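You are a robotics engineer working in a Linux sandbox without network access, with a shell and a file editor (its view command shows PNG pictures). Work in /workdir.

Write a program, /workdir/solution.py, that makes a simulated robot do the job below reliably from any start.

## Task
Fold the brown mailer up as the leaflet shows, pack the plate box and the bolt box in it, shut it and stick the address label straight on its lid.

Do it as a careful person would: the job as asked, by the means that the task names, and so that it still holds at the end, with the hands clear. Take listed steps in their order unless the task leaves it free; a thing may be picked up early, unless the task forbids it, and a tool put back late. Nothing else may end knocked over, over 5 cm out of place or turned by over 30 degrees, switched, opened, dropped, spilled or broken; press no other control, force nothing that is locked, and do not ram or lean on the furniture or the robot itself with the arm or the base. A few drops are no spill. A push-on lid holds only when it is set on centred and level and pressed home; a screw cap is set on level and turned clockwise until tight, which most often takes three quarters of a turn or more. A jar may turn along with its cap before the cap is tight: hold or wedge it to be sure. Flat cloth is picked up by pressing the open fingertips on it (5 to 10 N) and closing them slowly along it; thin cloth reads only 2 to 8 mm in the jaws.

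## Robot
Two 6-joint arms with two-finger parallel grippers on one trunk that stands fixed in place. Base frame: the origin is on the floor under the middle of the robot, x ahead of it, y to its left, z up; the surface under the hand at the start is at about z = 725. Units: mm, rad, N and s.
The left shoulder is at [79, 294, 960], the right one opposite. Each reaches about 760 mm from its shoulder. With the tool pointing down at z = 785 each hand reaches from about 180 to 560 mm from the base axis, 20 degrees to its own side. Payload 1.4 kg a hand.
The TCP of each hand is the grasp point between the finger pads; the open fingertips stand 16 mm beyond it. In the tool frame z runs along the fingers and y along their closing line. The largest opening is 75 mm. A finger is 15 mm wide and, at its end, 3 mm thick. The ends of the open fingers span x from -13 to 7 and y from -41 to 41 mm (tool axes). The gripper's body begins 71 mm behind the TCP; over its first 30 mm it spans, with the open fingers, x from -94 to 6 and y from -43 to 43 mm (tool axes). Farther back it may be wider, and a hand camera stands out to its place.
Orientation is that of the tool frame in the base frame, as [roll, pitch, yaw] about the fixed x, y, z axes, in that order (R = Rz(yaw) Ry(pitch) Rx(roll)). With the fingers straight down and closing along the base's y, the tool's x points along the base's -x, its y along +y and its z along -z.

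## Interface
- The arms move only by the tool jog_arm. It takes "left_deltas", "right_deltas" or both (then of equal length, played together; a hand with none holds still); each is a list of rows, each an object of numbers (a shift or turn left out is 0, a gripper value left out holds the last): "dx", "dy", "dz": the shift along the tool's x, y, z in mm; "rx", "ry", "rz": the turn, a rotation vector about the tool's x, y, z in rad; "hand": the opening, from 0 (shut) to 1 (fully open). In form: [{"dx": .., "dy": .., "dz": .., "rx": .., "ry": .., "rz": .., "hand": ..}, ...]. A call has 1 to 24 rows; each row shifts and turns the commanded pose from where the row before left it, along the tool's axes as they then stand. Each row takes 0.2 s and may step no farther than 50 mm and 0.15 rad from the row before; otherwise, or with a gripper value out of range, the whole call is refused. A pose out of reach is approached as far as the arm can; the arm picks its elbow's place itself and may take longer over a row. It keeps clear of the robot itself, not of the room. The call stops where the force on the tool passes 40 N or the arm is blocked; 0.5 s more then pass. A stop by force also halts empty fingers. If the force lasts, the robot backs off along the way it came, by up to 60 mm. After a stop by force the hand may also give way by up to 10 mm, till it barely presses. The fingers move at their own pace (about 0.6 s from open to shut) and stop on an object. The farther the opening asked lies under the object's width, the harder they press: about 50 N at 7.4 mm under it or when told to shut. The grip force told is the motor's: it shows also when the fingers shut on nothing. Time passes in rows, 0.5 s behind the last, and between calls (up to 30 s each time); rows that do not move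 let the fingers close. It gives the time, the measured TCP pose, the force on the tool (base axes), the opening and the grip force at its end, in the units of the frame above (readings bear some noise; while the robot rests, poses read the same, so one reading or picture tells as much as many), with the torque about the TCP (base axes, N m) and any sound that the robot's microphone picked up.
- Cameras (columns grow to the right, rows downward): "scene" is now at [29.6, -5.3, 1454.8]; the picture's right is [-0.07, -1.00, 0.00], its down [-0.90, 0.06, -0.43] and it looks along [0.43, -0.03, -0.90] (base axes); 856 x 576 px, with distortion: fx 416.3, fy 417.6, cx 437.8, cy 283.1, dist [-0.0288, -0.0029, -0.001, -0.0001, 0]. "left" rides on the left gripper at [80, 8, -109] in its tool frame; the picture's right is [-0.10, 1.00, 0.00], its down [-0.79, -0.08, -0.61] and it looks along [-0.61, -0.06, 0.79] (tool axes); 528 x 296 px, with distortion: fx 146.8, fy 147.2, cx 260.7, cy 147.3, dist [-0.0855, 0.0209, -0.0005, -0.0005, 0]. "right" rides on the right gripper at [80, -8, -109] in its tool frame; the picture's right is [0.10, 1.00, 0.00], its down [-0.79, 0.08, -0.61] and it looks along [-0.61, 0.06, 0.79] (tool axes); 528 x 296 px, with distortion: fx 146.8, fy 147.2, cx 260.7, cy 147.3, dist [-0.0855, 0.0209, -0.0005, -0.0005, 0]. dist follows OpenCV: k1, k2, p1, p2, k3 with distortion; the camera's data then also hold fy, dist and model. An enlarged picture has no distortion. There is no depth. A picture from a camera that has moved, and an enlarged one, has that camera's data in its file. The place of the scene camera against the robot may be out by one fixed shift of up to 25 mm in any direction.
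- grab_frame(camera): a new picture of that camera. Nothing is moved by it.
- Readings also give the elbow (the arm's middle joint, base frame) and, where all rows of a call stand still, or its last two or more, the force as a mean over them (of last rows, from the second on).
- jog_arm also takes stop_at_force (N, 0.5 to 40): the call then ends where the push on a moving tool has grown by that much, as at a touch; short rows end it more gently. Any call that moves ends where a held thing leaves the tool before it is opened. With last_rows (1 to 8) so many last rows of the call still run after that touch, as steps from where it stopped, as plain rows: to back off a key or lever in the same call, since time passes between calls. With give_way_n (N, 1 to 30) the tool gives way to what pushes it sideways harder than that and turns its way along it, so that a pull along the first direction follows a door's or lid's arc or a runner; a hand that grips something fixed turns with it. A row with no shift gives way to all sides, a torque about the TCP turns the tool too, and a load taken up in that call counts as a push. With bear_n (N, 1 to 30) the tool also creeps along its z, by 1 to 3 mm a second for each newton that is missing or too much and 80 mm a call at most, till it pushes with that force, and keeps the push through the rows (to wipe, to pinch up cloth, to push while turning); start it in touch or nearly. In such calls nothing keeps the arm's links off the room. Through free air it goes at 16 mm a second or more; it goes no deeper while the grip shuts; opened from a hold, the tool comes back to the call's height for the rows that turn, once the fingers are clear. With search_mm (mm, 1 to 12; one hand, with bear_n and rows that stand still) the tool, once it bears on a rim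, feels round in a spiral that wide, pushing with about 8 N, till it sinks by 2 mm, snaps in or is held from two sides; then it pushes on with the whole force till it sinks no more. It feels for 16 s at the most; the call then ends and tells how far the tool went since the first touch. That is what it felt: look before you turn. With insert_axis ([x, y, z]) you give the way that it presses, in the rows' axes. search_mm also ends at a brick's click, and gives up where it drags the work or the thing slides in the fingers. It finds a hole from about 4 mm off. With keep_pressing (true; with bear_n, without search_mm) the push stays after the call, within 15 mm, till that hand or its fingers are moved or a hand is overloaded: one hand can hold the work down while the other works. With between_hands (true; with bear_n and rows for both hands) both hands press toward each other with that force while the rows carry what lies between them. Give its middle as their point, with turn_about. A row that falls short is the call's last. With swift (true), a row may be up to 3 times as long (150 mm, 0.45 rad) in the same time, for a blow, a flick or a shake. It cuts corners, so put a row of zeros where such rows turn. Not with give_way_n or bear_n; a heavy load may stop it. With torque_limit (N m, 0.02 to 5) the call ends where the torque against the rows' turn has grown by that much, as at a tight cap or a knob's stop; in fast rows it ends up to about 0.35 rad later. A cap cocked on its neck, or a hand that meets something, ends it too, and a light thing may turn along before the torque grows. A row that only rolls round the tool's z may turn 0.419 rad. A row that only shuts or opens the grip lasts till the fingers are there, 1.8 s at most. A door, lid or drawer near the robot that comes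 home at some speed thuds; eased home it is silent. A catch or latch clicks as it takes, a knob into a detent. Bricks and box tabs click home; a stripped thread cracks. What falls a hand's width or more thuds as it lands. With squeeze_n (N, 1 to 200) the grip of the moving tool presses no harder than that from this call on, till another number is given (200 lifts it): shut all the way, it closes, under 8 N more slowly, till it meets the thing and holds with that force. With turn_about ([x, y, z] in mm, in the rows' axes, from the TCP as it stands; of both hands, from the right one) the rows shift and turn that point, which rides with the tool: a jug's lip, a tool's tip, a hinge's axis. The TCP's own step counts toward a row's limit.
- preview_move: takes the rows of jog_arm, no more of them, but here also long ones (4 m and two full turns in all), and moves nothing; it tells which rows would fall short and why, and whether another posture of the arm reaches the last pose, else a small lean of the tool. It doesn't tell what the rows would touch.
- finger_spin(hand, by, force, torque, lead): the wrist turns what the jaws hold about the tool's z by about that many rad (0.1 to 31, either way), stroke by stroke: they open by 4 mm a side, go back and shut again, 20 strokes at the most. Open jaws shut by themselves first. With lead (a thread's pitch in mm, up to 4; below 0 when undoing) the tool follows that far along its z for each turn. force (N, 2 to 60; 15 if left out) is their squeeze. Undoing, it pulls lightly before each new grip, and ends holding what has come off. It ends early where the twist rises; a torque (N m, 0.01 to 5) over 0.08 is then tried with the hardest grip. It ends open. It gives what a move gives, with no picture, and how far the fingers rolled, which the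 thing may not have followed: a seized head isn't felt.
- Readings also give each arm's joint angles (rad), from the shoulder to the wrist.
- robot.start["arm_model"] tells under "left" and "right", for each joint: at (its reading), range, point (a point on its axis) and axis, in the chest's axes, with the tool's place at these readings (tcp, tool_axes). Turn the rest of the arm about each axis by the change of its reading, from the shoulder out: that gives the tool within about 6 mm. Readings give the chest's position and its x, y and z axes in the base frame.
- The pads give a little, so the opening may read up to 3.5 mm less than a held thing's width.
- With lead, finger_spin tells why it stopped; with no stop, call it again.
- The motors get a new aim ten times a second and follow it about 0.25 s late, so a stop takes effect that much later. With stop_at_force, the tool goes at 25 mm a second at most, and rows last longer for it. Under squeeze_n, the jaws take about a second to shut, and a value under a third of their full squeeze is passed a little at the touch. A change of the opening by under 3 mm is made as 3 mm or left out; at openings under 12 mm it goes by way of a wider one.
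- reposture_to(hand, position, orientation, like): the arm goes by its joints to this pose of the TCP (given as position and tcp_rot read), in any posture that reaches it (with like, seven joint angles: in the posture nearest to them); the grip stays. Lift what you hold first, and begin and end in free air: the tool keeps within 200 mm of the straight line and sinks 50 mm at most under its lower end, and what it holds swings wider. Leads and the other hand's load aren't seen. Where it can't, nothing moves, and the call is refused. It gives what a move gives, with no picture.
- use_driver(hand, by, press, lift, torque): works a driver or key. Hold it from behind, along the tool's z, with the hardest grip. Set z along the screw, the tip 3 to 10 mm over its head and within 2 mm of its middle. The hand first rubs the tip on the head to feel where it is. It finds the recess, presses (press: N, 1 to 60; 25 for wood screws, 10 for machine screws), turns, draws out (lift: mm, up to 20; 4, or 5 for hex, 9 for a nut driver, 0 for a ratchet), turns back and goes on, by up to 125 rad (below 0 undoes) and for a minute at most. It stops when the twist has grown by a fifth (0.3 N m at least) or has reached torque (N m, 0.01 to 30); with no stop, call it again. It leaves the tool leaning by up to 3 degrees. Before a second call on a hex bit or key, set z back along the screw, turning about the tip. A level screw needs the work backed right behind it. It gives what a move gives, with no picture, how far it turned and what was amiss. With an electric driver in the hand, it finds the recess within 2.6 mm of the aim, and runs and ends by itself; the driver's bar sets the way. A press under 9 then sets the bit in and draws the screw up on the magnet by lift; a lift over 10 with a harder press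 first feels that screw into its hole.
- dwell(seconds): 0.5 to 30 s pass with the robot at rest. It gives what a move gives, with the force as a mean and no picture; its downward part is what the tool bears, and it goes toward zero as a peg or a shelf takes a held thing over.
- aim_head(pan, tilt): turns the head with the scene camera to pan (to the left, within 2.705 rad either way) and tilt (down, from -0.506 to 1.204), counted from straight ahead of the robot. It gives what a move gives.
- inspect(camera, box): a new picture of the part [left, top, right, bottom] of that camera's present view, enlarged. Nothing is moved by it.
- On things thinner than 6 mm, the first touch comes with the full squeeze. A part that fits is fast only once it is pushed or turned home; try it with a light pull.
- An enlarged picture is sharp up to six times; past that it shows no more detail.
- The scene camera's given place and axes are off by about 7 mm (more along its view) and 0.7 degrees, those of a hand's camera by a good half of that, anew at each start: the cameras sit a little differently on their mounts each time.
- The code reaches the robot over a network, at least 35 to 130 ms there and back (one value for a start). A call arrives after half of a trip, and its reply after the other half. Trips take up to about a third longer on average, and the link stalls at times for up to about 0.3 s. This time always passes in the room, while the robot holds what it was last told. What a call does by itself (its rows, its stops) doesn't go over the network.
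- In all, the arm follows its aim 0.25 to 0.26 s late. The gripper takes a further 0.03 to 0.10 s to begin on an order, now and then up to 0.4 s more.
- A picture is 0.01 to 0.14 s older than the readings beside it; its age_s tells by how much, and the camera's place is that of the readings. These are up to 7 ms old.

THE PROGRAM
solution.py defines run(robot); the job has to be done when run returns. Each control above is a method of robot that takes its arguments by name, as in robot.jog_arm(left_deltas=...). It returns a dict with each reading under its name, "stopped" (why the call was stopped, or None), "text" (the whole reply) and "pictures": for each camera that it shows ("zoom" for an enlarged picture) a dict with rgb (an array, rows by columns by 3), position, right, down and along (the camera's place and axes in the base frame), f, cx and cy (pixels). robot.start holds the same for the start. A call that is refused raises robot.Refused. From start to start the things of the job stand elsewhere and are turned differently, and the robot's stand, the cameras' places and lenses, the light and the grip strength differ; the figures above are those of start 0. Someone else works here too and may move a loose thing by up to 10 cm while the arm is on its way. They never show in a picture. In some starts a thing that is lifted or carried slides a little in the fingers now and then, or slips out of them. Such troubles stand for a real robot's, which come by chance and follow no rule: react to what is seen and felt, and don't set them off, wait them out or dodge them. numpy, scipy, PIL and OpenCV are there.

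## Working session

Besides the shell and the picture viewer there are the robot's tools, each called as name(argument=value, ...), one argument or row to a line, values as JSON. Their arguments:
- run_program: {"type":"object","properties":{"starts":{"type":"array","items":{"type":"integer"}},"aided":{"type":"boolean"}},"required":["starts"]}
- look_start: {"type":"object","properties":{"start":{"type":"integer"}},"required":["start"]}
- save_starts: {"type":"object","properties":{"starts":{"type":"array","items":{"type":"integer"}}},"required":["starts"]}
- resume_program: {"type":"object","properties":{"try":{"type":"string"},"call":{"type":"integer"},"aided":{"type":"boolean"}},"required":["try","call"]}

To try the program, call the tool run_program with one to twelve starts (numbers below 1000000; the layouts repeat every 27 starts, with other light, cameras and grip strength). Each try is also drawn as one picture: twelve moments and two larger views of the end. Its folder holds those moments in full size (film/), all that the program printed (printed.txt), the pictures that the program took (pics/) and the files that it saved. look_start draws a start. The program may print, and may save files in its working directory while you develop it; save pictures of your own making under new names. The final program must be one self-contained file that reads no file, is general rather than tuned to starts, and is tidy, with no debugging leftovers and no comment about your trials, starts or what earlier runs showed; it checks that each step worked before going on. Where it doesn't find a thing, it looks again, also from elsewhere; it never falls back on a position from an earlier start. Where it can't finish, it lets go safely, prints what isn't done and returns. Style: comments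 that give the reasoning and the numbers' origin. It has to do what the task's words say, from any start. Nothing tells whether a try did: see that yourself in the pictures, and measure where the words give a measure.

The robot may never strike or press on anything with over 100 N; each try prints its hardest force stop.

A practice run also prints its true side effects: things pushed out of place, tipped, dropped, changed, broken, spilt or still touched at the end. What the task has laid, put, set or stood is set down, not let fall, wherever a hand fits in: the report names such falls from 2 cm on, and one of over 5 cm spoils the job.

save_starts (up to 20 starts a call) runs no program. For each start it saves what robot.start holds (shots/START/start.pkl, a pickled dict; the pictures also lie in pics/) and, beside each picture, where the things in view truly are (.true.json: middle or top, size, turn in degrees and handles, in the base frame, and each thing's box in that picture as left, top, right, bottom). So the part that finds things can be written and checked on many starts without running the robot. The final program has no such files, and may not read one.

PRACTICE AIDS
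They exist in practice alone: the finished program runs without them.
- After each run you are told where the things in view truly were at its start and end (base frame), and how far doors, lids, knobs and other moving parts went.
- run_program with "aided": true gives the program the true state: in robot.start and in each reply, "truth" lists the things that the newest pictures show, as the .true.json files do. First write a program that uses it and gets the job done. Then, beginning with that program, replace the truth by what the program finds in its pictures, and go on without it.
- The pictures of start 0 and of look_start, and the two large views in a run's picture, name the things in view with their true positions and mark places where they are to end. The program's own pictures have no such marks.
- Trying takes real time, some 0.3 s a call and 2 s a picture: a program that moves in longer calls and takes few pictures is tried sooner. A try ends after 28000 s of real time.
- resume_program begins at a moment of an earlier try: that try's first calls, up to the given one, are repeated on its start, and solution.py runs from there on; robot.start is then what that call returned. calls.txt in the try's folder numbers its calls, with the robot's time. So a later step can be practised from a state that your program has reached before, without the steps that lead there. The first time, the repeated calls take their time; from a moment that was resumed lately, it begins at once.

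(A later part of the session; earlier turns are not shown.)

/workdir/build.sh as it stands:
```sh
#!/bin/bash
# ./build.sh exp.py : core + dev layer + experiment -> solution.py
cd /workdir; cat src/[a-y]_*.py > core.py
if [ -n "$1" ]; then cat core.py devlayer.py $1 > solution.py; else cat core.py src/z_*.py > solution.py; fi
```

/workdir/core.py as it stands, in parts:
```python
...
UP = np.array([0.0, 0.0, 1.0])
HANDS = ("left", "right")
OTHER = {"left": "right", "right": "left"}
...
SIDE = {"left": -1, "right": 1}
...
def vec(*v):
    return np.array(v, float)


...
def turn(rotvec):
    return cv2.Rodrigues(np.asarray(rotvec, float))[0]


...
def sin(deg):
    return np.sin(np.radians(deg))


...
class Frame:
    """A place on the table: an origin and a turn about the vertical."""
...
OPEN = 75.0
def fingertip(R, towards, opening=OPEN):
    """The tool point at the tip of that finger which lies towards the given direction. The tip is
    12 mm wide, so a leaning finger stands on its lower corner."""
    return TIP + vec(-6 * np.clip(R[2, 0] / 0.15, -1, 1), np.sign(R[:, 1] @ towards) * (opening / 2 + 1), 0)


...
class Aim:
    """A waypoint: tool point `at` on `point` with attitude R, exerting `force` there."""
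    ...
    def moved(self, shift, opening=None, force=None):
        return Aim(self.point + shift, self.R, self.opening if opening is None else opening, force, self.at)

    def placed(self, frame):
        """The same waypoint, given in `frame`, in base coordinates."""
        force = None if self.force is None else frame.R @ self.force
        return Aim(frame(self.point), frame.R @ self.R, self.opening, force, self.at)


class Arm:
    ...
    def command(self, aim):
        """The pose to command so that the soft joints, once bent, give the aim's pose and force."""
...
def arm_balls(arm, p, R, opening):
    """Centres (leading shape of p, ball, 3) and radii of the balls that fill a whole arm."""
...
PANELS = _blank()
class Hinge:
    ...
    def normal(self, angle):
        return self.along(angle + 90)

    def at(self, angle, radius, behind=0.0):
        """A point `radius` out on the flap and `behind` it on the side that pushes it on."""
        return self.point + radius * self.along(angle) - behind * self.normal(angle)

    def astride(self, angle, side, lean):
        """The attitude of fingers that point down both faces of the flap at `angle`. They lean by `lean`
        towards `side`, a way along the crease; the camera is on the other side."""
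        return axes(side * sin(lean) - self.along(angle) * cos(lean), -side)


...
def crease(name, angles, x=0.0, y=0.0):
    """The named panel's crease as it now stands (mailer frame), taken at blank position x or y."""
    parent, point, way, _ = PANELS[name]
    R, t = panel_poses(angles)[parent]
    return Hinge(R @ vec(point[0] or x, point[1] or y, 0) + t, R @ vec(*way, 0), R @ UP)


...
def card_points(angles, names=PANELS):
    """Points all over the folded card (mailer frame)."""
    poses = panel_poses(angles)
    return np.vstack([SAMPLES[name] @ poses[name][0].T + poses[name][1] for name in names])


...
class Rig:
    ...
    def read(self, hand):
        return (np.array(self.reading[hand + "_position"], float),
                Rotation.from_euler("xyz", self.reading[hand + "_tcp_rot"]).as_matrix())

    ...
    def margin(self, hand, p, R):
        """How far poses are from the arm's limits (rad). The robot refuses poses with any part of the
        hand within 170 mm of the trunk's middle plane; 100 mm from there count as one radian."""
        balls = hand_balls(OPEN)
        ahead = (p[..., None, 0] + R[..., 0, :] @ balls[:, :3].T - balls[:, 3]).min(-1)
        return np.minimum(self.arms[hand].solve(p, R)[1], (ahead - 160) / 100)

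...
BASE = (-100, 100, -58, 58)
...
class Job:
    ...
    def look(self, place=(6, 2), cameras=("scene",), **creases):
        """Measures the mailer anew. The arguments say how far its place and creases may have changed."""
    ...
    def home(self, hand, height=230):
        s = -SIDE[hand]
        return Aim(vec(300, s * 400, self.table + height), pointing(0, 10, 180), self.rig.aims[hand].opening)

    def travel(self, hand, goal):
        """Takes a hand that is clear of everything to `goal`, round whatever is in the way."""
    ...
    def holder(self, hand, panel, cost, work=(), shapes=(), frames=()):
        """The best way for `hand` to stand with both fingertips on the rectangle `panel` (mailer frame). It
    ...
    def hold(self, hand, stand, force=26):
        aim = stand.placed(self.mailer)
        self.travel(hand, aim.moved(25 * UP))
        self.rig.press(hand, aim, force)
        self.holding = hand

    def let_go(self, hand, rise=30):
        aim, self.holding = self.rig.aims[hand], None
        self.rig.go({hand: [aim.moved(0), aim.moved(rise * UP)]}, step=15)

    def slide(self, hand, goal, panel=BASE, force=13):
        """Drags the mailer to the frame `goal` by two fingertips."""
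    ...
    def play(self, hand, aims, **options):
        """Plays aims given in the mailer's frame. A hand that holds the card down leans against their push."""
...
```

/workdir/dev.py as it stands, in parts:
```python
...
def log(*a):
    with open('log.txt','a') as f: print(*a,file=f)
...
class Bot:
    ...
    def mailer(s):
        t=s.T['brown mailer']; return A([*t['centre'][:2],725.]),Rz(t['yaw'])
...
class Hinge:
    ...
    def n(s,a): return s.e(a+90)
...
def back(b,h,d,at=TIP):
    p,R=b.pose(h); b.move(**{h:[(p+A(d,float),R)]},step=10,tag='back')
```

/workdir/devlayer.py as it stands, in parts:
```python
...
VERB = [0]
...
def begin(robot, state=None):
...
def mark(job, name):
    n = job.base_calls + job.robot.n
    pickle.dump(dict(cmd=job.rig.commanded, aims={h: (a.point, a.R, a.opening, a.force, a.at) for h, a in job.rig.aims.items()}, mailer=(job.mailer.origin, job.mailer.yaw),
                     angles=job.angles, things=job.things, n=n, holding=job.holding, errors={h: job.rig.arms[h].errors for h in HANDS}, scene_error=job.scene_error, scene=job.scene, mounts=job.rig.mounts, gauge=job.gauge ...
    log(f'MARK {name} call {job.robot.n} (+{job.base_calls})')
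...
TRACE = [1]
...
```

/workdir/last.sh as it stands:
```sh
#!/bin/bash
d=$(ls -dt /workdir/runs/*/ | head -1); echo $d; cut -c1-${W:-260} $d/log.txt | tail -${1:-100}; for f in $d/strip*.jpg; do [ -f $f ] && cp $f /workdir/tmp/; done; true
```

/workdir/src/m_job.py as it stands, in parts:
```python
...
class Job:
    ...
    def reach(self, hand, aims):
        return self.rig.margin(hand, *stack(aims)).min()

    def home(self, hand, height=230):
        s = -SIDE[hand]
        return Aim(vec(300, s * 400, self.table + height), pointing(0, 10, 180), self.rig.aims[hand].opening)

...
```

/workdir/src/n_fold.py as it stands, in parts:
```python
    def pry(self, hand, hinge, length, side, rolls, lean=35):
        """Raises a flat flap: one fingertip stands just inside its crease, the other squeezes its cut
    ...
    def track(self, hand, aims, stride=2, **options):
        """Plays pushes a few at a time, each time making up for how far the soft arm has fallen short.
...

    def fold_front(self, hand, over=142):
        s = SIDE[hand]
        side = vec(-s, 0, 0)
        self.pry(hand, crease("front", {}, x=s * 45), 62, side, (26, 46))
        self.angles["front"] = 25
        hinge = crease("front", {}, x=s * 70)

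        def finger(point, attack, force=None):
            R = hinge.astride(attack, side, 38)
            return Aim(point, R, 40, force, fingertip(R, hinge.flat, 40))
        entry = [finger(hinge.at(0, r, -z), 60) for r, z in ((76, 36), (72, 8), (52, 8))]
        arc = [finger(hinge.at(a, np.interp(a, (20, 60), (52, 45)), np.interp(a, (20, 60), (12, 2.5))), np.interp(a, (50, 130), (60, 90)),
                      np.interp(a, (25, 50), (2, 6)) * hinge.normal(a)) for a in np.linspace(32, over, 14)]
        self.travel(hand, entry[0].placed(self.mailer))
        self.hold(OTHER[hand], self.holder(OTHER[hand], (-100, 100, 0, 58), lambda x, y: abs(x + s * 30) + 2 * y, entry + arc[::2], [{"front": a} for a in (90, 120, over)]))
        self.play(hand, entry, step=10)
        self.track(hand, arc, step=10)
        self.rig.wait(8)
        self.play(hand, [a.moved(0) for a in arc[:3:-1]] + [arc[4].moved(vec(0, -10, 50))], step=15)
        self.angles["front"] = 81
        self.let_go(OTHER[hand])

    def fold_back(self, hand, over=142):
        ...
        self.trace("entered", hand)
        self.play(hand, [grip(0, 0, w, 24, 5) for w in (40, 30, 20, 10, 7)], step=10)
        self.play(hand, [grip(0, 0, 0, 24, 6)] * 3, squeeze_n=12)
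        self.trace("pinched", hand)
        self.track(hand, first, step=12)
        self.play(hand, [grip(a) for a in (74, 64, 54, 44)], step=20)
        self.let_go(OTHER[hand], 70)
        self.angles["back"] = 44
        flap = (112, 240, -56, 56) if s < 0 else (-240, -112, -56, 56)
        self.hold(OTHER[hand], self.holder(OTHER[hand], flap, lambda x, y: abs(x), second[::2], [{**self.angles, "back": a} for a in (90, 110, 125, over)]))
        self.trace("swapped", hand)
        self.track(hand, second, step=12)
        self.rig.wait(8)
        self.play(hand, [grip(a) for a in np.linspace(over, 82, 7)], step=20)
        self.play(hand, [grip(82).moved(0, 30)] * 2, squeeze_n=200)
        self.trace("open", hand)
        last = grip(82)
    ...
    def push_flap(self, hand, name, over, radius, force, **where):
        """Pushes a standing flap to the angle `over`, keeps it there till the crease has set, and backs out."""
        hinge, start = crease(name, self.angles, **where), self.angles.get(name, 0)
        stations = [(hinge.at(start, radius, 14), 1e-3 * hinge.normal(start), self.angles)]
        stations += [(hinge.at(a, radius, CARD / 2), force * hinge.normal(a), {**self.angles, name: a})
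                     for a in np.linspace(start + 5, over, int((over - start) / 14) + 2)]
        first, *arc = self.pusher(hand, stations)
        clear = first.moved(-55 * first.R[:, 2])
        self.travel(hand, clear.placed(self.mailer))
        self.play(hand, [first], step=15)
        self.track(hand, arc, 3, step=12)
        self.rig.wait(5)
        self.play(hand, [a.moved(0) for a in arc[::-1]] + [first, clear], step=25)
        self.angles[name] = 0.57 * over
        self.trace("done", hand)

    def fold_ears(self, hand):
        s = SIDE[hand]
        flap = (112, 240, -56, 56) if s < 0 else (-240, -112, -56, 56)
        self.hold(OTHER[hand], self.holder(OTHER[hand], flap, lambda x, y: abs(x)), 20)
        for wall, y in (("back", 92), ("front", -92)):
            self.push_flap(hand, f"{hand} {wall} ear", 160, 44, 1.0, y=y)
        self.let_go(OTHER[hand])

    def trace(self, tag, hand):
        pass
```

View /workdir/runs/056_start10/strip1.jpg

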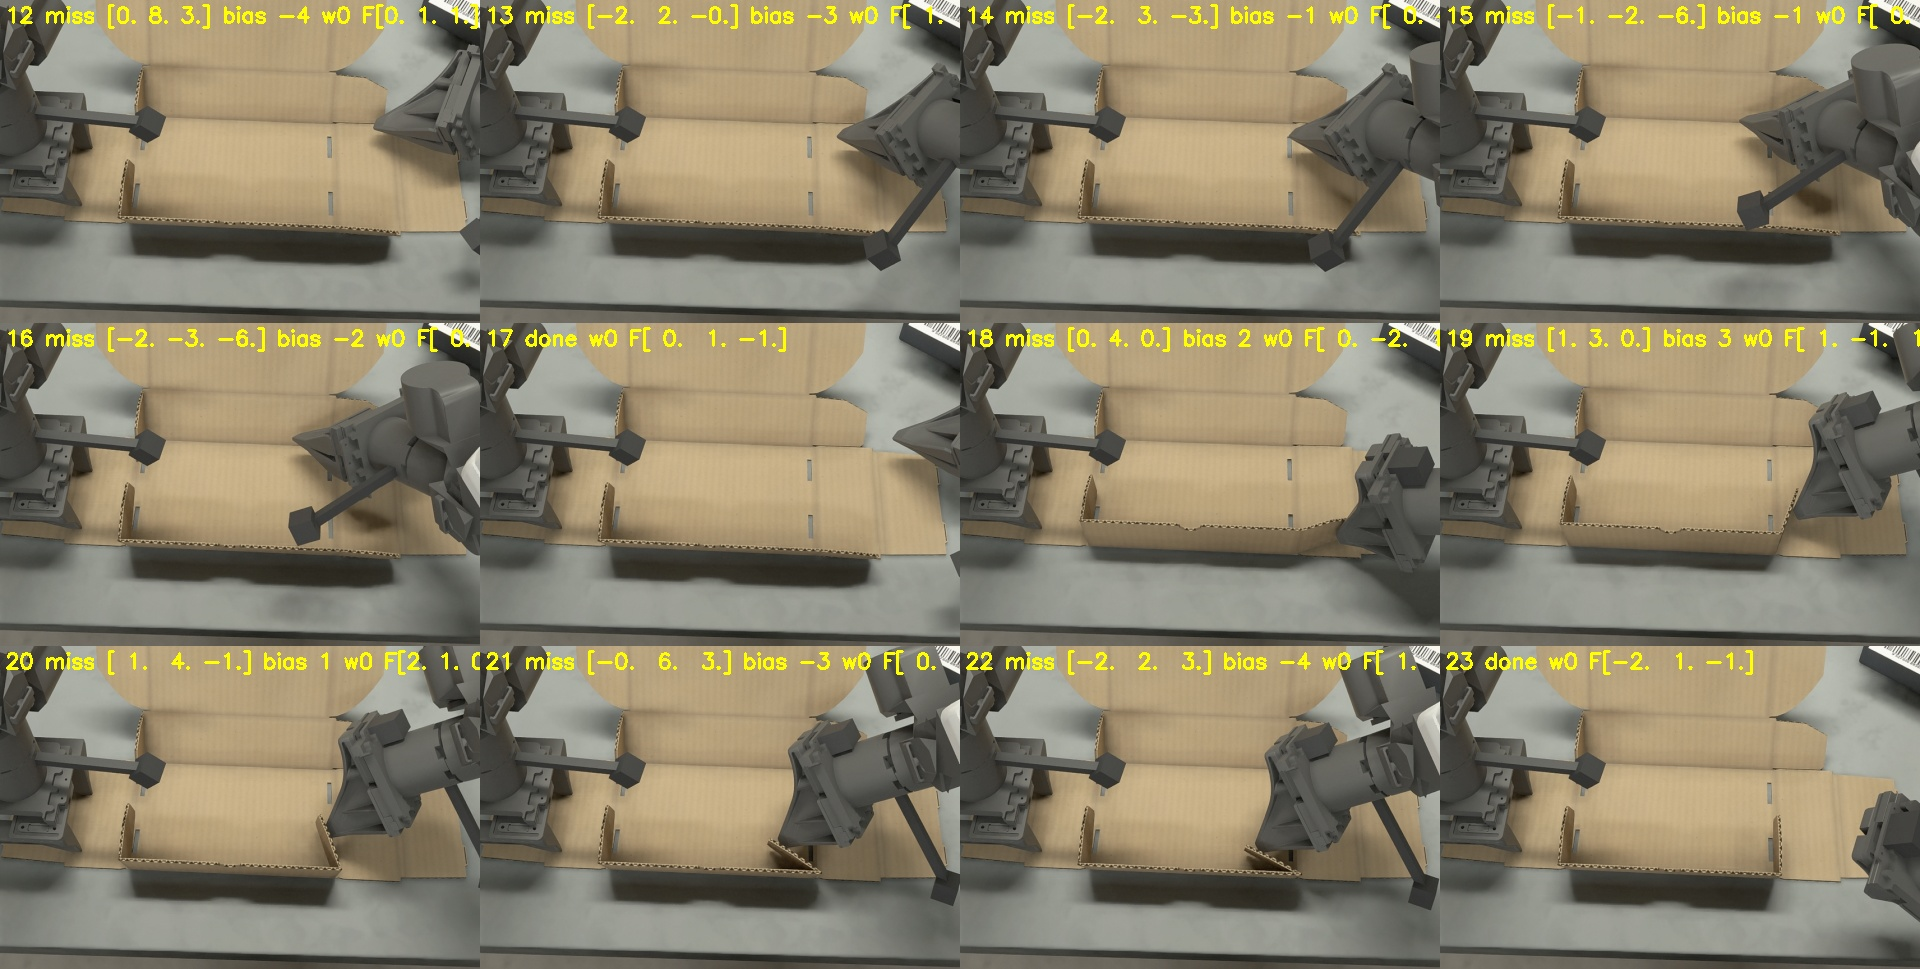

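```bash
cd /workdir && python3 - <<'EOF'
s=open('src/n_fold.py').read()
s=s.replace('hinge.at(start, radius, 14)','hinge.at(start, radius, 20)').replace('(("back", 92), ("front", -92))','(("back", 79), ("front", -79))')
b=s.index('    def trace')
new='''    def roll_side(self, hand):
        side, root = vec(0, 1, 0), crease(f"{hand} outer", {})
        self.pry(hand, crease(f"{hand} inner", {}), 61, side, (26, 40), 30)
        shape = lambda up, over: {**self.angles, f"{hand} outer": up, f"{hand} top": over / 2, f"{hand} inner": over / 2}
        self.angles = shape(0, 20)

        def finger(point, attack, opening, force=None):
            R = root.astride(attack, side, 30)
            return Aim(point, R, opening, force, fingertip(R, root.normal(attack), opening))

        def pushing(up, over, attack, force, opening=None):
            wall = crease(f"{hand} inner", shape(up, over))
            point = wall.at(over / 2, 45, 2.5)
            if opening is None:
                opening = ((root.point - point) @ root.flat + np.interp(over, (90, 105), (4, 0))) / sin(attack)
            return finger(point, attack, opening, force * wall.normal(over / 2))
        entry = [finger(root.at(0, r, -z), 30, 0) for r, z in ((160, 40), (142, 8), (114, 8))]
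        lift = [pushing(up, 24, np.interp(up, (20, 90), (30, 50)), 1.8, np.interp(up, (25, 70), (0, OPEN))) for up in np.linspace(4, 88, 12)]
        bend = [pushing(90, over, np.interp(over, (24, 90), (50, 68)), 4, OPEN) for over in (36, 50, 64, 78)]
        close = [pushing(90, over, np.interp(over, (90, 120, 150), (68, 80, 90)), np.interp(over, (90, 170), (4, 0.1))) for over in np.linspace(90, 170, 8)]
        self.travel(hand, entry[0].placed(self.mailer))
        self.hold(OTHER[hand], self.holder(OTHER[hand], BASE, lambda x, y: abs(x + 30 * SIDE[hand]) + abs(y), (lift + bend + close)[::2], [shape(90, 90)]))
        self.play(hand, entry, step=10)
        self.trace("entered", hand)
        self.track(hand, lift, 3, step=12)
        self.track(hand, bend + close, step=10)
        shut = Aim(root.at(90, 19, -3.2), close[-1].R, 0, at=close[-1].at * (1, 0, 1))
        self.play(hand, [shut] * 4, squeeze_n=25)
        self.trace("shut", hand)
        for shift in (-5, 5, 0):
            self.play(hand, [shut.moved(shift * root.flat)], step=3)
            self.trace(f"shift {shift}", hand)
        self.play(hand, [shut.moved(0, 30)] * 2, squeeze_n=200)
        self.trace("open", hand)
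        self.play(hand, [shut.moved(-80 * shut.R[:, 2], 30)], step=15)
        self.angles = shape(90, 180)
        self.let_go(OTHER[hand], 80)

'''
open('src/n_fold.py','w').write(s[:b]+new+s[b:])
EOF
cat > exp.py <<'EOF'
@guarded
def run(robot):
    job = begin(robot, '/workdir/runs/055_start10/back.pkl'); rig = job.rig; VERB[0] = 0; TRACE[0] = 0
    for hand in HANDS:
        job.fold_ears(hand)
        for h in HANDS: job.travel(h, job.home(h))
        job.look(front=8, back=8, lid=4, **{f'{hand}_{w}_ear': 15 for w in ('front', 'back')})
    mark(job, 'ears')
    TRACE[0] = 1
    job.roll_side('left')
    for h in HANDS: job.travel(h, job.home(h))
    job.look(front=8, back=8, lid=4)
    mark(job, 'left')
EOF
./build.sh exp.py && python3 dry.py 10 'WARN|holder|attempt [0-9][0-9]|NEAR|pusher'
```

```text
   holder right free 15 at [120.  -8.   3.] z [  0.   0. -10.] x [10.  0.  0.]
   pusher cost 32 0/52/-84 0/52/-84 0/52/-84 0/52/-84 0/52/-84 0/52/-84 0/52/-84 16/52/-67 33/52/-51 33/52/-51 33/52/-51 49/52/-47 49/52/-35 49/52/-35
NEAR track:1027 left left back ear 5 [-130.   31.   26.]
NEAR track:1027 left left back ear -1 [-122.   26.   27.]
NEAR push_flap:1134 left left back ear -1 [-122.   26.   27.]
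NEAR push_flap:1134 left left back ear 5 [-130.   31.   26.]
   pusher cost 124 28/26/-15 40/39/-26 40/39/-26 40/39/-26 40/39/-26 40/39/-26 28/26/-35 28/26/-35 28/26/-35 28/26/-35 28/26/-35 28/26/-35 0/13/-20 0/13/-41
   holder left free 27 at [-160.  -17.    3.] z [  0.   0. -10.] x [10.  0.  0.]
   pusher cost 100 140/39/-138 147/52/-129 147/52/-129 147/52/-129 147/52/-129 147/52/-129 147/52/-129 147/52/-129 147/52/-129 147/52/-129 147/52/-129 147/52/-129 131/52/-145 131/52/-145
   pusher cost 111 166/26/-151 140/39/-154 140/39/-154 140/39/-154 140/39/-138 140/39/-122 140/39/-122 140/39/-106 147/52/-103 147/52/-86 147/52/-86 164/52/-70 180/52/-54 180/52/-54
WARN pry:1004 left margin 0.57 cmd -0.03 gap 504
NEAR pry:1004 left left inner 5 [-184.    0.    2.]
WARN pry:1004 left margin 0.57 cmd -0.03 gap 504
NEAR pry:1004 left left inner 5 [-184.    0.    2.]
WARN pry:1005 left margin 0.57 cmd -0.03 gap 504
WARN pry:1010 left margin 0.57 cmd -0.02 gap 447
WARN pry:1014 left margin 0.54 cmd -0.03 gap 472
WARN pry:1015 left margin 0.54 cmd -0.03 gap 518
WARN pry:1010 left margin 0.57 cmd -0.01 gap 417
NEAR pry:1010 left left front ear 3 [-207.    0.    1.]
   holder right free 15 at [ 70. -10.   3.] z [ -2.   0. -10.] x [10. -0. -2.]
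   travel right attempt 10 free 17 need 16
WARN travel:907 right margin 0.05 cmd 0.04 gap 272
dry ok 85 calls 257 s; cpu 9.0
```

```bash
cd /workdir && sed -i 's/crease(f"{hand} inner", {}), 61, side, (26, 40), 30)/crease(f"{hand} inner", {}, y=14), 61, side, (26, 38), 22)/' src/n_fold.py && ./build.sh exp.py && python3 dry.py 10 'WARN|holder|attempt [0-9][0-9]|NEAR' | tail -8
```

```text
NEAR pry:1012 left left wing -0 [-207.   14.    1.]
NEAR pry:1012 left left wing -0 [-207.   14.    1.]
NEAR pry:1018 left left wing -0 [-207.   14.    1.]
NEAR pry:1018 left left wing -5 [-197.   14.   26.]
   holder right free 15 at [ 70. -10.   3.] z [ -2.   0. -10.] x [10. -0. -2.]
   travel right attempt 10 free 17 need 16
WARN travel:907 right margin 0.05 cmd 0.04 gap 272
dry ok 84 calls 253 s; cpu 9.1
```

```bash
cd /workdir && python3 - <<'EOF'
s=open('src/m_job.py').read()
s=s.replace('''    def home(self, hand, height=230):''','''    def room(self, hand, aims, names):
        """How much room (mm) aims in the mailer's frame leave to things and to the named panels.
        The distance from the arm's limits counts too, with 100 mm for a radian."""
        arm, aims = self.rig.arms[hand], [a.placed(self.mailer) for a in aims]
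        tree = cKDTree(np.vstack([self.mailer(card_points(self.angles, names)), *self.things.values()]))
        commands = map(np.array, zip(*[arm.command(a) for a in aims]))
        balls = [arm_balls(arm, a.tcp, a.R, a.opening) for a in aims]
        free = min((tree.query(centres)[0] - radii).min() for centres, radii in balls)
        return min(free, 100 * self.reach(hand, aims), 100 * self.rig.margin(hand, *commands).min())

    def home(self, hand, height=230):''')
open('src/m_job.py','w').write(s)
EOF
cat > exp.py <<'EOF'
@guarded
def run(robot):
    job = begin(robot, '/workdir/runs/056_start10/ears.pkl'); rig = job.rig
    job.angles.update(back=72, lid=-4, front=76)
    names = [n for n in PANELS if not n.endswith(('outer', 'top', 'inner', 'base'))]
    for hand in HANDS:
      for roll in (38, 30):
        for way in (1, -1):
          for y in (-30, -15, 0, 15, 30):
            row = []
            for lean in (0, 10, 20, 30, 40):
                hinge = crease(f"{hand} inner", {}, y=y)
                R = hinge.astride(88, vec(0, way, 0), lean); at = fingertip(R, -hinge.flat, 70)
                axis = np.cross(hinge.flat, hinge.raised)
                aims = [Aim(hinge.at(0, -8, -1.5), turn(axis * np.radians(a)) @ R, 70, -23 * UP, at) for a in (0, roll)]
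                row.append(job.room(hand, aims, names))
            log('T', hand, roll, way, y, np.array(row))
EOF
./build.sh exp.py && python3 dry.py 10 '^T'
```

```text
T left 38 1 -30 [ -1.  -6.  -3. -33. -64.]
T left 38 1 -15 [ -4.  -4.  -1. -19. -51.]
T left 38 1 0 [-18.  -8.  -3.  -5. -38.]
T left 38 1 15 [-32.  -5.  -6.  -1. -25.]
T left 38 1 30 [-23. -18. -10.  -4. -12.]
T left 38 -1 -30 [-81. -85. -89. -93. -97.]
T left 38 -1 -15 [-83. -86. -90. -94. -97.]
T left 38 -1 0 [-84. -87. -91. -94. -98.]
T left 38 -1 15 [-85. -88. -92. -95. -98.]
T left 38 -1 30 [-87. -89. -92. -96. -99.]
T left 30 1 -30 [  8.   6.   5. -33. -64.]
T left 30 1 -15 [ -1.   7.   8. -19. -51.]
T left 30 1 0 [-15.  -7.   8.  -5. -38.]
T left 30 1 15 [-29.  -5.  -0.   8. -25.]
T left 30 1 30 [-26. -16.  -9.   6. -12.]
T left 30 -1 -30 [-81. -85. -89. -93. -97.]
T left 30 -1 -15 [-83. -86. -90. -94. -97.]
T left 30 -1 0 [-84. -87. -91. -94. -98.]
T left 30 -1 15 [-85. -88. -92. -95. -98.]
T left 30 -1 30 [-87. -89. -92. -96. -99.]
T right 38 1 -30 [  0.  -7.  -3. -33. -63.]
T right 38 1 -15 [ -2.  -5.  -1. -20. -50.]
T right 38 1 0 [-16.  -6.  -4.  -6. -38.]
T right 38 1 15 [-29.  -4.  -6.  -1. -25.]
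T right 38 1 30 [-24. -16. -10.  -4. -12.]
T right 38 -1 -30 [-68. -71. -77. -83. -88.]
T right 38 -1 -15 [-70. -73. -79. -84. -89.]
T right 38 -1 0 [-72. -75. -80. -85. -90.]
T right 38 -1 15 [-73. -76. -81. -86. -91.]
T right 38 -1 30 [-75. -78. -82. -87. -91.]
T right 30 1 -30 [  9.   6.   3. -33. -63.]
T right 30 1 -15 [  1.   7.   9. -20. -50.]
T right 30 1 0 [-13.  -3.   8.  -6. -38.]
T right 30 1 15 [-27.  -9.   3.   7. -25.]
T right 30 1 30 [-27. -12. -11.   8. -12.]
T right 30 -1 -30 [-68. -71. -77. -83. -88.]
T right 30 -1 -15 [-70. -73. -79. -84. -89.]
T right 30 -1 0 [-72. -75. -80. -85. -90.]
T right 30 -1 15 [-73. -76. -81. -86. -91.]
T right 30 -1 30 [-75. -78. -82. -87. -91.]
dry ok 0 calls 0 s; cpu 0.7
```

```bash
cd /workdir && python3 - <<'EOF'
s=open('src/n_fold.py').read()
s=s.replace('''        self.pry(hand, crease(f"{hand} inner", {}, y=14), 61, side, (26, 38), 22)
''','').replace('''        self.angles = shape(0, 20)
''','')
s=s.replace('''    def fold_front(self''','''    def start_side(self, hand):
        self.pry(hand, crease(f"{hand} inner", {}), 61, vec(0, 1, 0), (26, 44), 28)
        self.angles.update({f"{hand} top": 10, f"{hand} inner": 10})

    def fold_front(self''')
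s=s.replace("(112, 240, -56, 56) if s < 0 else (-240, -112, -56, 56)","(110, 168, -58, 58) if s < 0 else (-168, -110, -58, 58)")
open('src/n_fold.py','w').write(s)
EOF
cat > exp.py <<'EOF'
@guarded
def run(robot):
    job = begin(robot, '/workdir/runs/048_start10/placed.pkl'); rig = job.rig; VERB[0] = 0; TRACE[0] = 0
    def home():
        for h in HANDS: job.travel(h, job.home(h))
    TRACE[0] = 1
    for h in HANDS:
        job.start_side(h); job.travel(h, job.home(h))
    TRACE[0] = 0
    job.look(**{f'{h}_{w}': 10 for h in HANDS for w in ('top', 'inner')})
    mark(job, 'pried')
    job.fold_front('left'); home(); job.look(front=8)
    mark(job, 'front')
    job.slide('right', Frame(vec(379, 21, 725), -90)); home(); job.look(place=(10, 3))
    job.fold_back('left'); home(); job.look(back=8, lid=4, left_wing=15)
    mark(job, 'back')
    for hand in HANDS:
        job.fold_ears(hand)
        home()
        job.look(front=8, back=8, lid=4, **{f'{hand}_{w}_ear': 15 for w in ('front', 'back')})
    mark(job, 'ears')
    TRACE[0] = 1
    job.roll_side('left')
    home()
    job.look(front=8, back=8, lid=4)
    mark(job, 'left')
EOF
./build.sh exp.py && python3 dry.py 10 'WARN|holder|attempt [0-9][0-9]|NEAR' | uniq
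```

```text
NEAR pry:1014 left left inner 4 [-184.   -0.    2.]
NEAR pry:1014 right right inner 4 [184.   0.   2.]
WARN pry:1024 left margin 0.57 cmd -0.08 gap 385
WARN pry:1025 left margin 0.58 cmd -0.05 gap 399
WARN travel:917 left margin 0.02 cmd 0.01 gap 334
   holder right free 28 at [47. 18.  3.] z [ -0.  -0. -10.] x [ -0. -10.   0.]
WARN fold_front:1061 left margin 0.02 cmd 0.01 gap 93
   holder right free 66 at [ 7. 34.  3.] z [ -0.  -0. -10.] x [-5. -9.  0.]
WARN travel:917 right margin 0.14 cmd 0.04 gap 313
WARN hold:968 right margin 0.17 cmd 0.07 gap 318
   holder right free 12 at [ -7. -25.   3.] z [  0.   2. -10.] x [ -0. -10.  -2.]
   holder right free 5 at [154. -19.   3.] z [-4.  0. -9.] x [-9.  0.  4.]
NEAR hold:968 right right inner 5 [154. -19.   3.]
NEAR let_go:973 right right inner 5 [154. -19.   3.]
   holder right free 20 at [136.   0.   3.] z [ -2.   0. -10.] x [-10.   0.   2.]
   holder left free 19 at [-160.  -19.    3.] z [  0.   0. -10.] x [10.  0.  0.]
   holder right free 13 at [ 70. -10.   3.] z [ -2.   0. -10.] x [10. -0. -2.]
   travel right attempt 26 free 16 need 15
WARN travel:917 right margin 0.06 cmd 0.08 gap 272
WARN travel:917 right margin 0.08 cmd 0.11 gap 337
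dry ok 183 calls 531 s; cpu 13.4
```

resume_program(
  try="048_start10",
  call=70,
  aided=true,
)

```text
start 10: the program ran to its end; ended at 606 s after 221 calls; force stops 0; side effects: none; picture: runs/057_start10/film.png
truly, at the start (base frame, mm): brown mailer middle [394.0, 21.0, 726.0], turned -90.0 degrees; plate box middle [336.0, 366.0, 735.0], turned -179.0 degrees; brown mailer inside top [398.0, 21.0, 728.0], turned -90.0 degrees; bolt box middle [536.0, 351.0, 734.0], turned 176.0 degrees; address label middle [570.0, -256.0, 800.0], turned -124.0 degrees; brown mailer left inner wall middle [394.0, 230.0, 726.0], turned to 0.0 degrees (shut 90.0, open 0.0); brown mailer left wall top middle [394.0, 196.0, 726.0], turned to 0.0 degrees (shut 90.0, open 0.0); brown mailer left outer wall middle [394.0, 161.0, 726.0], turned to 0.0 degrees (shut 90.0, open 0.0); brown mailer right front ear middle [302.0, -111.0, 726.0], turned to -0.0 degrees (shut 90.0, open 0.0); brown mailer front wall middle [301.0, 21.0, 726.0], turned to 0.0 degrees (shut 90.0, open 0.0); brown mailer left front ear middle [302.0, 153.0, 726.0], turned to -0.0 degrees (shut 90.0, open 0.0); brown mailer left back ear middle [486.0, 153.0, 726.0], turned to 0.0 degrees (shut 90.0, open 0.0); brown mailer right outer wall middle [394.0, -119.0, 726.0], turned to 0.0 degrees (shut 90.0, open 0.0); brown mailer right wall top middle [393.0, -154.0, 726.0], turned to 0.0 degrees (shut 90.0, open 0.0); brown mailer right inner wall middle [393.0, -188.0, 726.0], turned to 0.0 degrees (shut 90.0, open 0.0); brown mailer right back ear middle [485.0, -112.0, 726.0], turned to 0.0 degrees (shut 90.0, open 0.0)
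truly, at the end (base frame, mm): brown mailer middle [397.0, 17.0, 726.0], turned -89.0 degrees; plate box middle [340.0, 358.0, 735.0], turned 178.0 degrees; brown mailer inside top [401.0, 17.0, 728.0], turned -89.0 degrees; bolt box middle [536.0, 351.0, 734.0], turned 176.0 degrees; address label middle [570.0, -256.0, 800.0], turned -124.0 degrees; brown mailer left inner wall middle [394.0, 225.0, 735.0], turned to 16.3 degrees (shut 90.0, open 0.0); brown mailer left wall top middle [395.0, 192.0, 727.0], turned to -0.4 degrees (shut 90.0, open 0.0); brown mailer right inner wall middle [400.0, -190.0, 738.0], turned to 20.6 degrees (shut 90.0, open 0.0); brown mailer left front ear middle [351.0, 124.0, 764.0], turned to 85.4 degrees (shut 90.0, open 0.0); brown mailer left outer wall middle [395.0, 157.0, 727.0], turned to 0.0 degrees (shut 90.0, open 0.0); brown mailer left lid wing middle [521.0, 139.0, 833.0], turned to 6.0 degrees (shut 90.0, open 0.0); brown mailer right wall top middle [399.0, -157.0, 727.0], turned to 0.7 degrees (shut 90.0, open 0.0); brown mailer left back ear middle [450.0, 121.0, 767.0], turned to 94.9 degrees (shut 90.0, open 0.0); brown mailer right front ear middle [353.0, -84.0, 764.0], turned to 99.5 degrees (shut 90.0, open 0.0); brown mailer right outer wall middle [399.0, -123.0, 727.0], turned to 0.0 degrees (shut 90.0, open 0.0); label feeder middle [608.0, -281.0, 762.0], turned -124.0 degrees
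truly, parts that move: brown mailer left inner wall turns from 90 (shut) to 0 (open) degrees: 0 at the start, -0.6 to 42.4 on the way, 16.3 at the end; brown mailer left wall top turns from 90 (shut) to 0 (open) degrees: 0 at the start, -0.4 to 12.4 on the way, -0.4 at the end; brown mailer left outer wall turns from 90 (shut) to 0 (open) degrees: 0 at the start, -0.8 to 0.1 on the way, 0 at the end; brown mailer right front ear turns from 90 (shut) to 0 (open) degrees: -0 at the start, -0.6 to 169.4 on the way, 99.5 at the end; brown mailer front wall turns from 90 (shut) to 0 (open) degrees: 0 at the start, 0 to 134.4 on the way, 72.1 at the end; brown mailer left front ear turns from 90 (shut) to 0 (open) degrees: -0 at the start, -0.6 to 154.1 on the way, 85.4 at the end; brown mailer left back ear turns from 90 (shut) to 0 (open) degrees: 0 at the start, -3 to 161.9 on the way, 94.9 at the end; brown mailer right outer wall turns from 90 (shut) to 0 (open) degrees: 0 at the start, -0.1 to 2 on the way, 0 at the end
```

```bash
cd /workdir && W=230 ./last.sh 200 | grep -v travel
```

```text
/workdir/runs/057_start10/
SNAP 0 141s rolled w65 F[-1. -0. 24.]: Linner=15 Ltop=12 | [417.0, 17.0, 727.0] yaw -90 tilt 0
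SNAP 1 145s again w65 F[ 2.  0. 21.]: | [417.0, 17.0, 727.0] yaw -90 tilt 0
SNAP 2 148s rolled w62 F[-1. -0. 25.]: Linner=42 Ltop=3 | [417.0, 17.0, 727.0] yaw -90 tilt 0
SNAP 3 152s off w75 F[-1. -1.  0.]: Linner=16 | [416.0, 18.0, 727.0] yaw -90 tilt 0
SNAP 4 173s rolled w62 F[ 1. -1. 26.]: Linner=16 Rinner=22 Rtop=5 | [416.0, 15.0, 727.0] yaw -89 tilt 0
SNAP 5 178s again w63 F[-0.  0. 21.]: Linner=16 Rinner=5 | [415.0, 15.0, 727.0] yaw -89 tilt 0
SNAP 6 181s rolled w61 F[ 1.  1. 24.]: Linner=16 Rinner=49 Rtop=2 | [416.0, 15.0, 727.0] yaw -89 tilt 0
SNAP 7 185s off w75 F[ 1. -1. -0.]: Linner=16 Rinner=21 | [415.0, 15.0, 727.0] yaw -90 tilt 0
   look share 0.92 moved [-1. -2.] 0.1 left top=7~6.7 left inner=9~7.1 right top=9~6.7 right inner=11~7.1
      true Linner=16 Rinner=21 | err [-5.  6.] 1.0 at [415.0, 15.0, 727.0]
MARK pried call 38 (+70)
   holder right free 28 at [47. 18.  3.] z [ -0.  -0. -10.] x [ -0. -10.   0.]
   look share 0.89 moved [-2.  1.] -1.4 front=79~0.4 left top=7~1.3 left inner=9~1.4 right top=9~1.3 right inner=11~1.4
      true Linner=16 Rinner=21 | err [-6.  5.] 0.6 at [416.0, 18.0, 727.0]
MARK front call 70 (+70)
   holder right free 68 at [ 7. 34.  3.] z [ -0.  -0. -10.] x [-5. -9.  0.]
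   look share 0.88 moved [-1.  8.] -1.3 front=79~0.4 left top=7~1.4 left inner=9~1.4 right top=9~1.3 right inner=11~1.4
      true Linner=16 Rinner=21 | err [-5.  6.] 0.7 at [392.0, 16.0, 727.0]
   holder right free 12 at [ -7. -25.   3.] z [  0.   2. -10.] x [ -0. -10.  -2.]
   holder right free 6 at [154. -19.   3.] z [-4.  0. -9.] x [-9.  0.  4.]
   look share 0.86 moved [0. 1.] 1.1 front=78~0.3 back=78~0.7 left wing=8~1.7 left top=7~1.4 left inner=9~1.4 right top=9~1.3 right inner=11~1.4
      true Linner=16 Lwing=6 Rinner=21 | err [-5.  6.] 0.8 at [393.0, 16.0, 727.0]
MARK back call 126 (+70)
   holder right free 15 at [118. -10.   3.] z [  0.   0. -10.] x [10.  0.  0.]
   pusher cost 31 0/52/-84 0/52/-84 0/52/-84 16/52/-80 16/52/-80 16/52/-80 16/52/-80 33/52/-63 33/52/-63 49/52/-47 49/52/-47 49/52/-47 49/52/-35 49/52/-35
   pusher cost 106 28/26/-15 40/39/-26 40/39/-42 40/39/-42 40/39/-42 40/39/-42 28/26/-35 28/26/-35 28/26/-35 28/26/-35 28/26/-35 28/26/-35 0/13/-20 0/13/-41
   look share 0.92 moved [ 0. -1.] -0.1 front=72~1.1 back=69~0.9 left front ear=90~0.8 left back ear=95~0.7 left wing=8~1.3 left top=7~1.3 left inner=9~1.4 right top=9~1.3 right inner=12~1.4
      true Lbe=95 Lfe=90 Linner=16 Lwing=6 Rinner=21 | err [-6.  6.] 0.7 at [393.0, 16.0, 727.0]
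   holder left free 31 at [-142.  -19.    3.] z [  0.   0. -10.] x [10.  0.  0.]
   pusher cost 123 98/52/2 100/39/2 100/39/2 100/39/2 120/39/22 147/52/38 147/52/38 147/52/38 160/39/46 160/39/46 160/39/46 160/39/46 160/39/46 160/39/46
   pusher cost 113 138/26/-159 120/39/-158 140/39/-138 140/39/-138 140/39/-138 140/39/-138 140/39/-138 138/26/-141 138/26/-141 138/26/-141 138/26/-141 166/26/-131 166/26/-131 166/26/-131
   look share 0.89 moved [-1.  4.] 1.7 front=72~0.9 back=59~1.2 lid=-3~2.0 left front ear=90~0.7 left back ear=95~1.5 left wing=8~1.4 left top=7~1.3 left inner=9~1.4 right front ear=99~0.8 right back ear=91~15.0 right top=9~1.3 ri
      true Lbe=95 Lfe=90 Linner=16 Lwing=6 Rfe=100 Rinner=21 | err [-6.  5.] 0.4 at [397.0, 18.0, 727.0]
MARK ears call 180 (+70)
   holder right free 8 at [43.  0.  3.] z [  1.   2. -10.] x [-5. -8. -2.]
SNAP 14 572s entered w0 F[-5. -2.  1.]: Lbe=95 Lfe=90 Linner=16 Rfe=100 back=58 front=72 | [397.0, 17.0, 726.0] yaw -89 tilt 0
SNAP 15 574s miss [-1.  1. -2.] bias -2 w0 F[ 0.  0. -2.]: Lbe=95 Lfe=90 Linner=16 Rfe=100 back=58 front=72 | [397.0, 17.0, 726.0] yaw -89 tilt 0
SNAP 16 576s miss [-1.  2. -4.] bias -3 w28 F[0. 1. 0.]: Lbe=95 Lfe=90 Linner=16 Rfe=100 back=58 front=72 | [397.0, 17.0, 726.0] yaw -89 tilt 0
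SNAP 17 577s miss [ 1.  2. -4.] bias -3 w67 F[ 0.  1. -1.]: Lbe=95 Lfe=90 Linner=16 Rfe=100 back=58 front=72 | [397.0, 17.0, 726.0] yaw -89 tilt 0
SNAP 18 579s miss [0. 7. 2.] bias -3 w75 F[-0.  2. -2.]: Lbe=95 Lfe=90 Linner=16 Lwing=6 Rfe=100 back=58 front=72 | [397.0, 17.0, 726.0] yaw -89 tilt 0
SNAP 19 581s miss [ 0. 14.  9.] bias -5 w75 F[-1. -1.  1.]: Lbe=95 Lfe=90 Linner=16 Rfe=100 back=58 front=72 | [397.0, 17.0, 726.0] yaw -89 tilt 0
SNAP 20 583s miss [10. 17. 11.] bias -11 w75 F[-0. -1. -0.]: Lbe=95 Lfe=90 Linner=16 Rfe=100 back=58 front=72 | [397.0, 17.0, 726.0] yaw -89 tilt 0
SNAP 21 584s miss [15. 17.  5.] bias -16 w53 F[-2. -1.  1.]: Lbe=95 Lfe=90 Linner=16 Rfe=100 back=58 front=72 | [397.0, 17.0, 726.0] yaw -89 tilt 0
SNAP 22 585s miss [ 7. 12. -5.] bias -16 w45 F[-2. -1.  0.]: Lbe=95 Lfe=90 Linner=16 Rfe=100 back=58 front=72 | [397.0, 17.0, 726.0] yaw -89 tilt 0
SNAP 23 586s miss [-4.  7. -7.] bias -12 w32 F[-1. -0.  0.]: Lbe=95 Lfe=90 Linner=16 Rfe=100 back=58 front=72 | [397.0, 17.0, 726.0] yaw -89 tilt 0
SNAP 24 587s miss [-12.  -0.  -5.] bias -3 w16 F[-0. -0.  1.]: Lbe=95 Lfe=90 Linner=16 Rfe=100 back=58 front=72 | [397.0, 17.0, 726.0] yaw -89 tilt 0
SNAP 25 589s shut w0 F[ 0.  1. -0.]: Lbe=95 Lfe=88 Linner=16 Rfe=100 back=58 front=72 | [397.0, 17.0, 726.0] yaw -89 tilt 0
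SNAP 26 590s shift -5 w0 F[-0. -1.  1.]: Lbe=95 Lfe=89 Linner=16 Rfe=100 back=58 front=72 | [397.0, 17.0, 726.0] yaw -89 tilt 0
SNAP 27 592s shift 5 w0 F[ 1.  1. -0.]: Lbe=95 Lfe=85 Linner=16 Rfe=100 back=58 front=72 | [397.0, 17.0, 726.0] yaw -89 tilt 0
SNAP 28 593s shift 0 w0 F[-0.  0.  0.]: Lbe=95 Lfe=86 Linner=16 Rfe=100 back=58 front=72 | [397.0, 17.0, 726.0] yaw -89 tilt 0
SNAP 29 594s open w30 F[-0.  0. -0.]: Lbe=95 Lfe=85 Linner=16 Rfe=100 back=58 front=72 | [397.0, 17.0, 726.0] yaw -89 tilt 0
   look share 0.76 moved [ 0. -0.] -0.0 front=69~0.9 back=59~1.3 lid=-3~2.1 left front ear=90~1.1 left back ear=95~1.5 left wing=8~1.4 left outer=91~0.5 left top=90~1.1 left inner=90~1.1 right front ear=99~0.8 right back ear=92~1.
      true Lbe=95 Lfe=85 Linner=16 Lwing=6 Rfe=100 Rinner=21 | err [-6.  6.] 0.4 at [397.0, 17.0, 726.0]
MARK left call 221 (+70)
```

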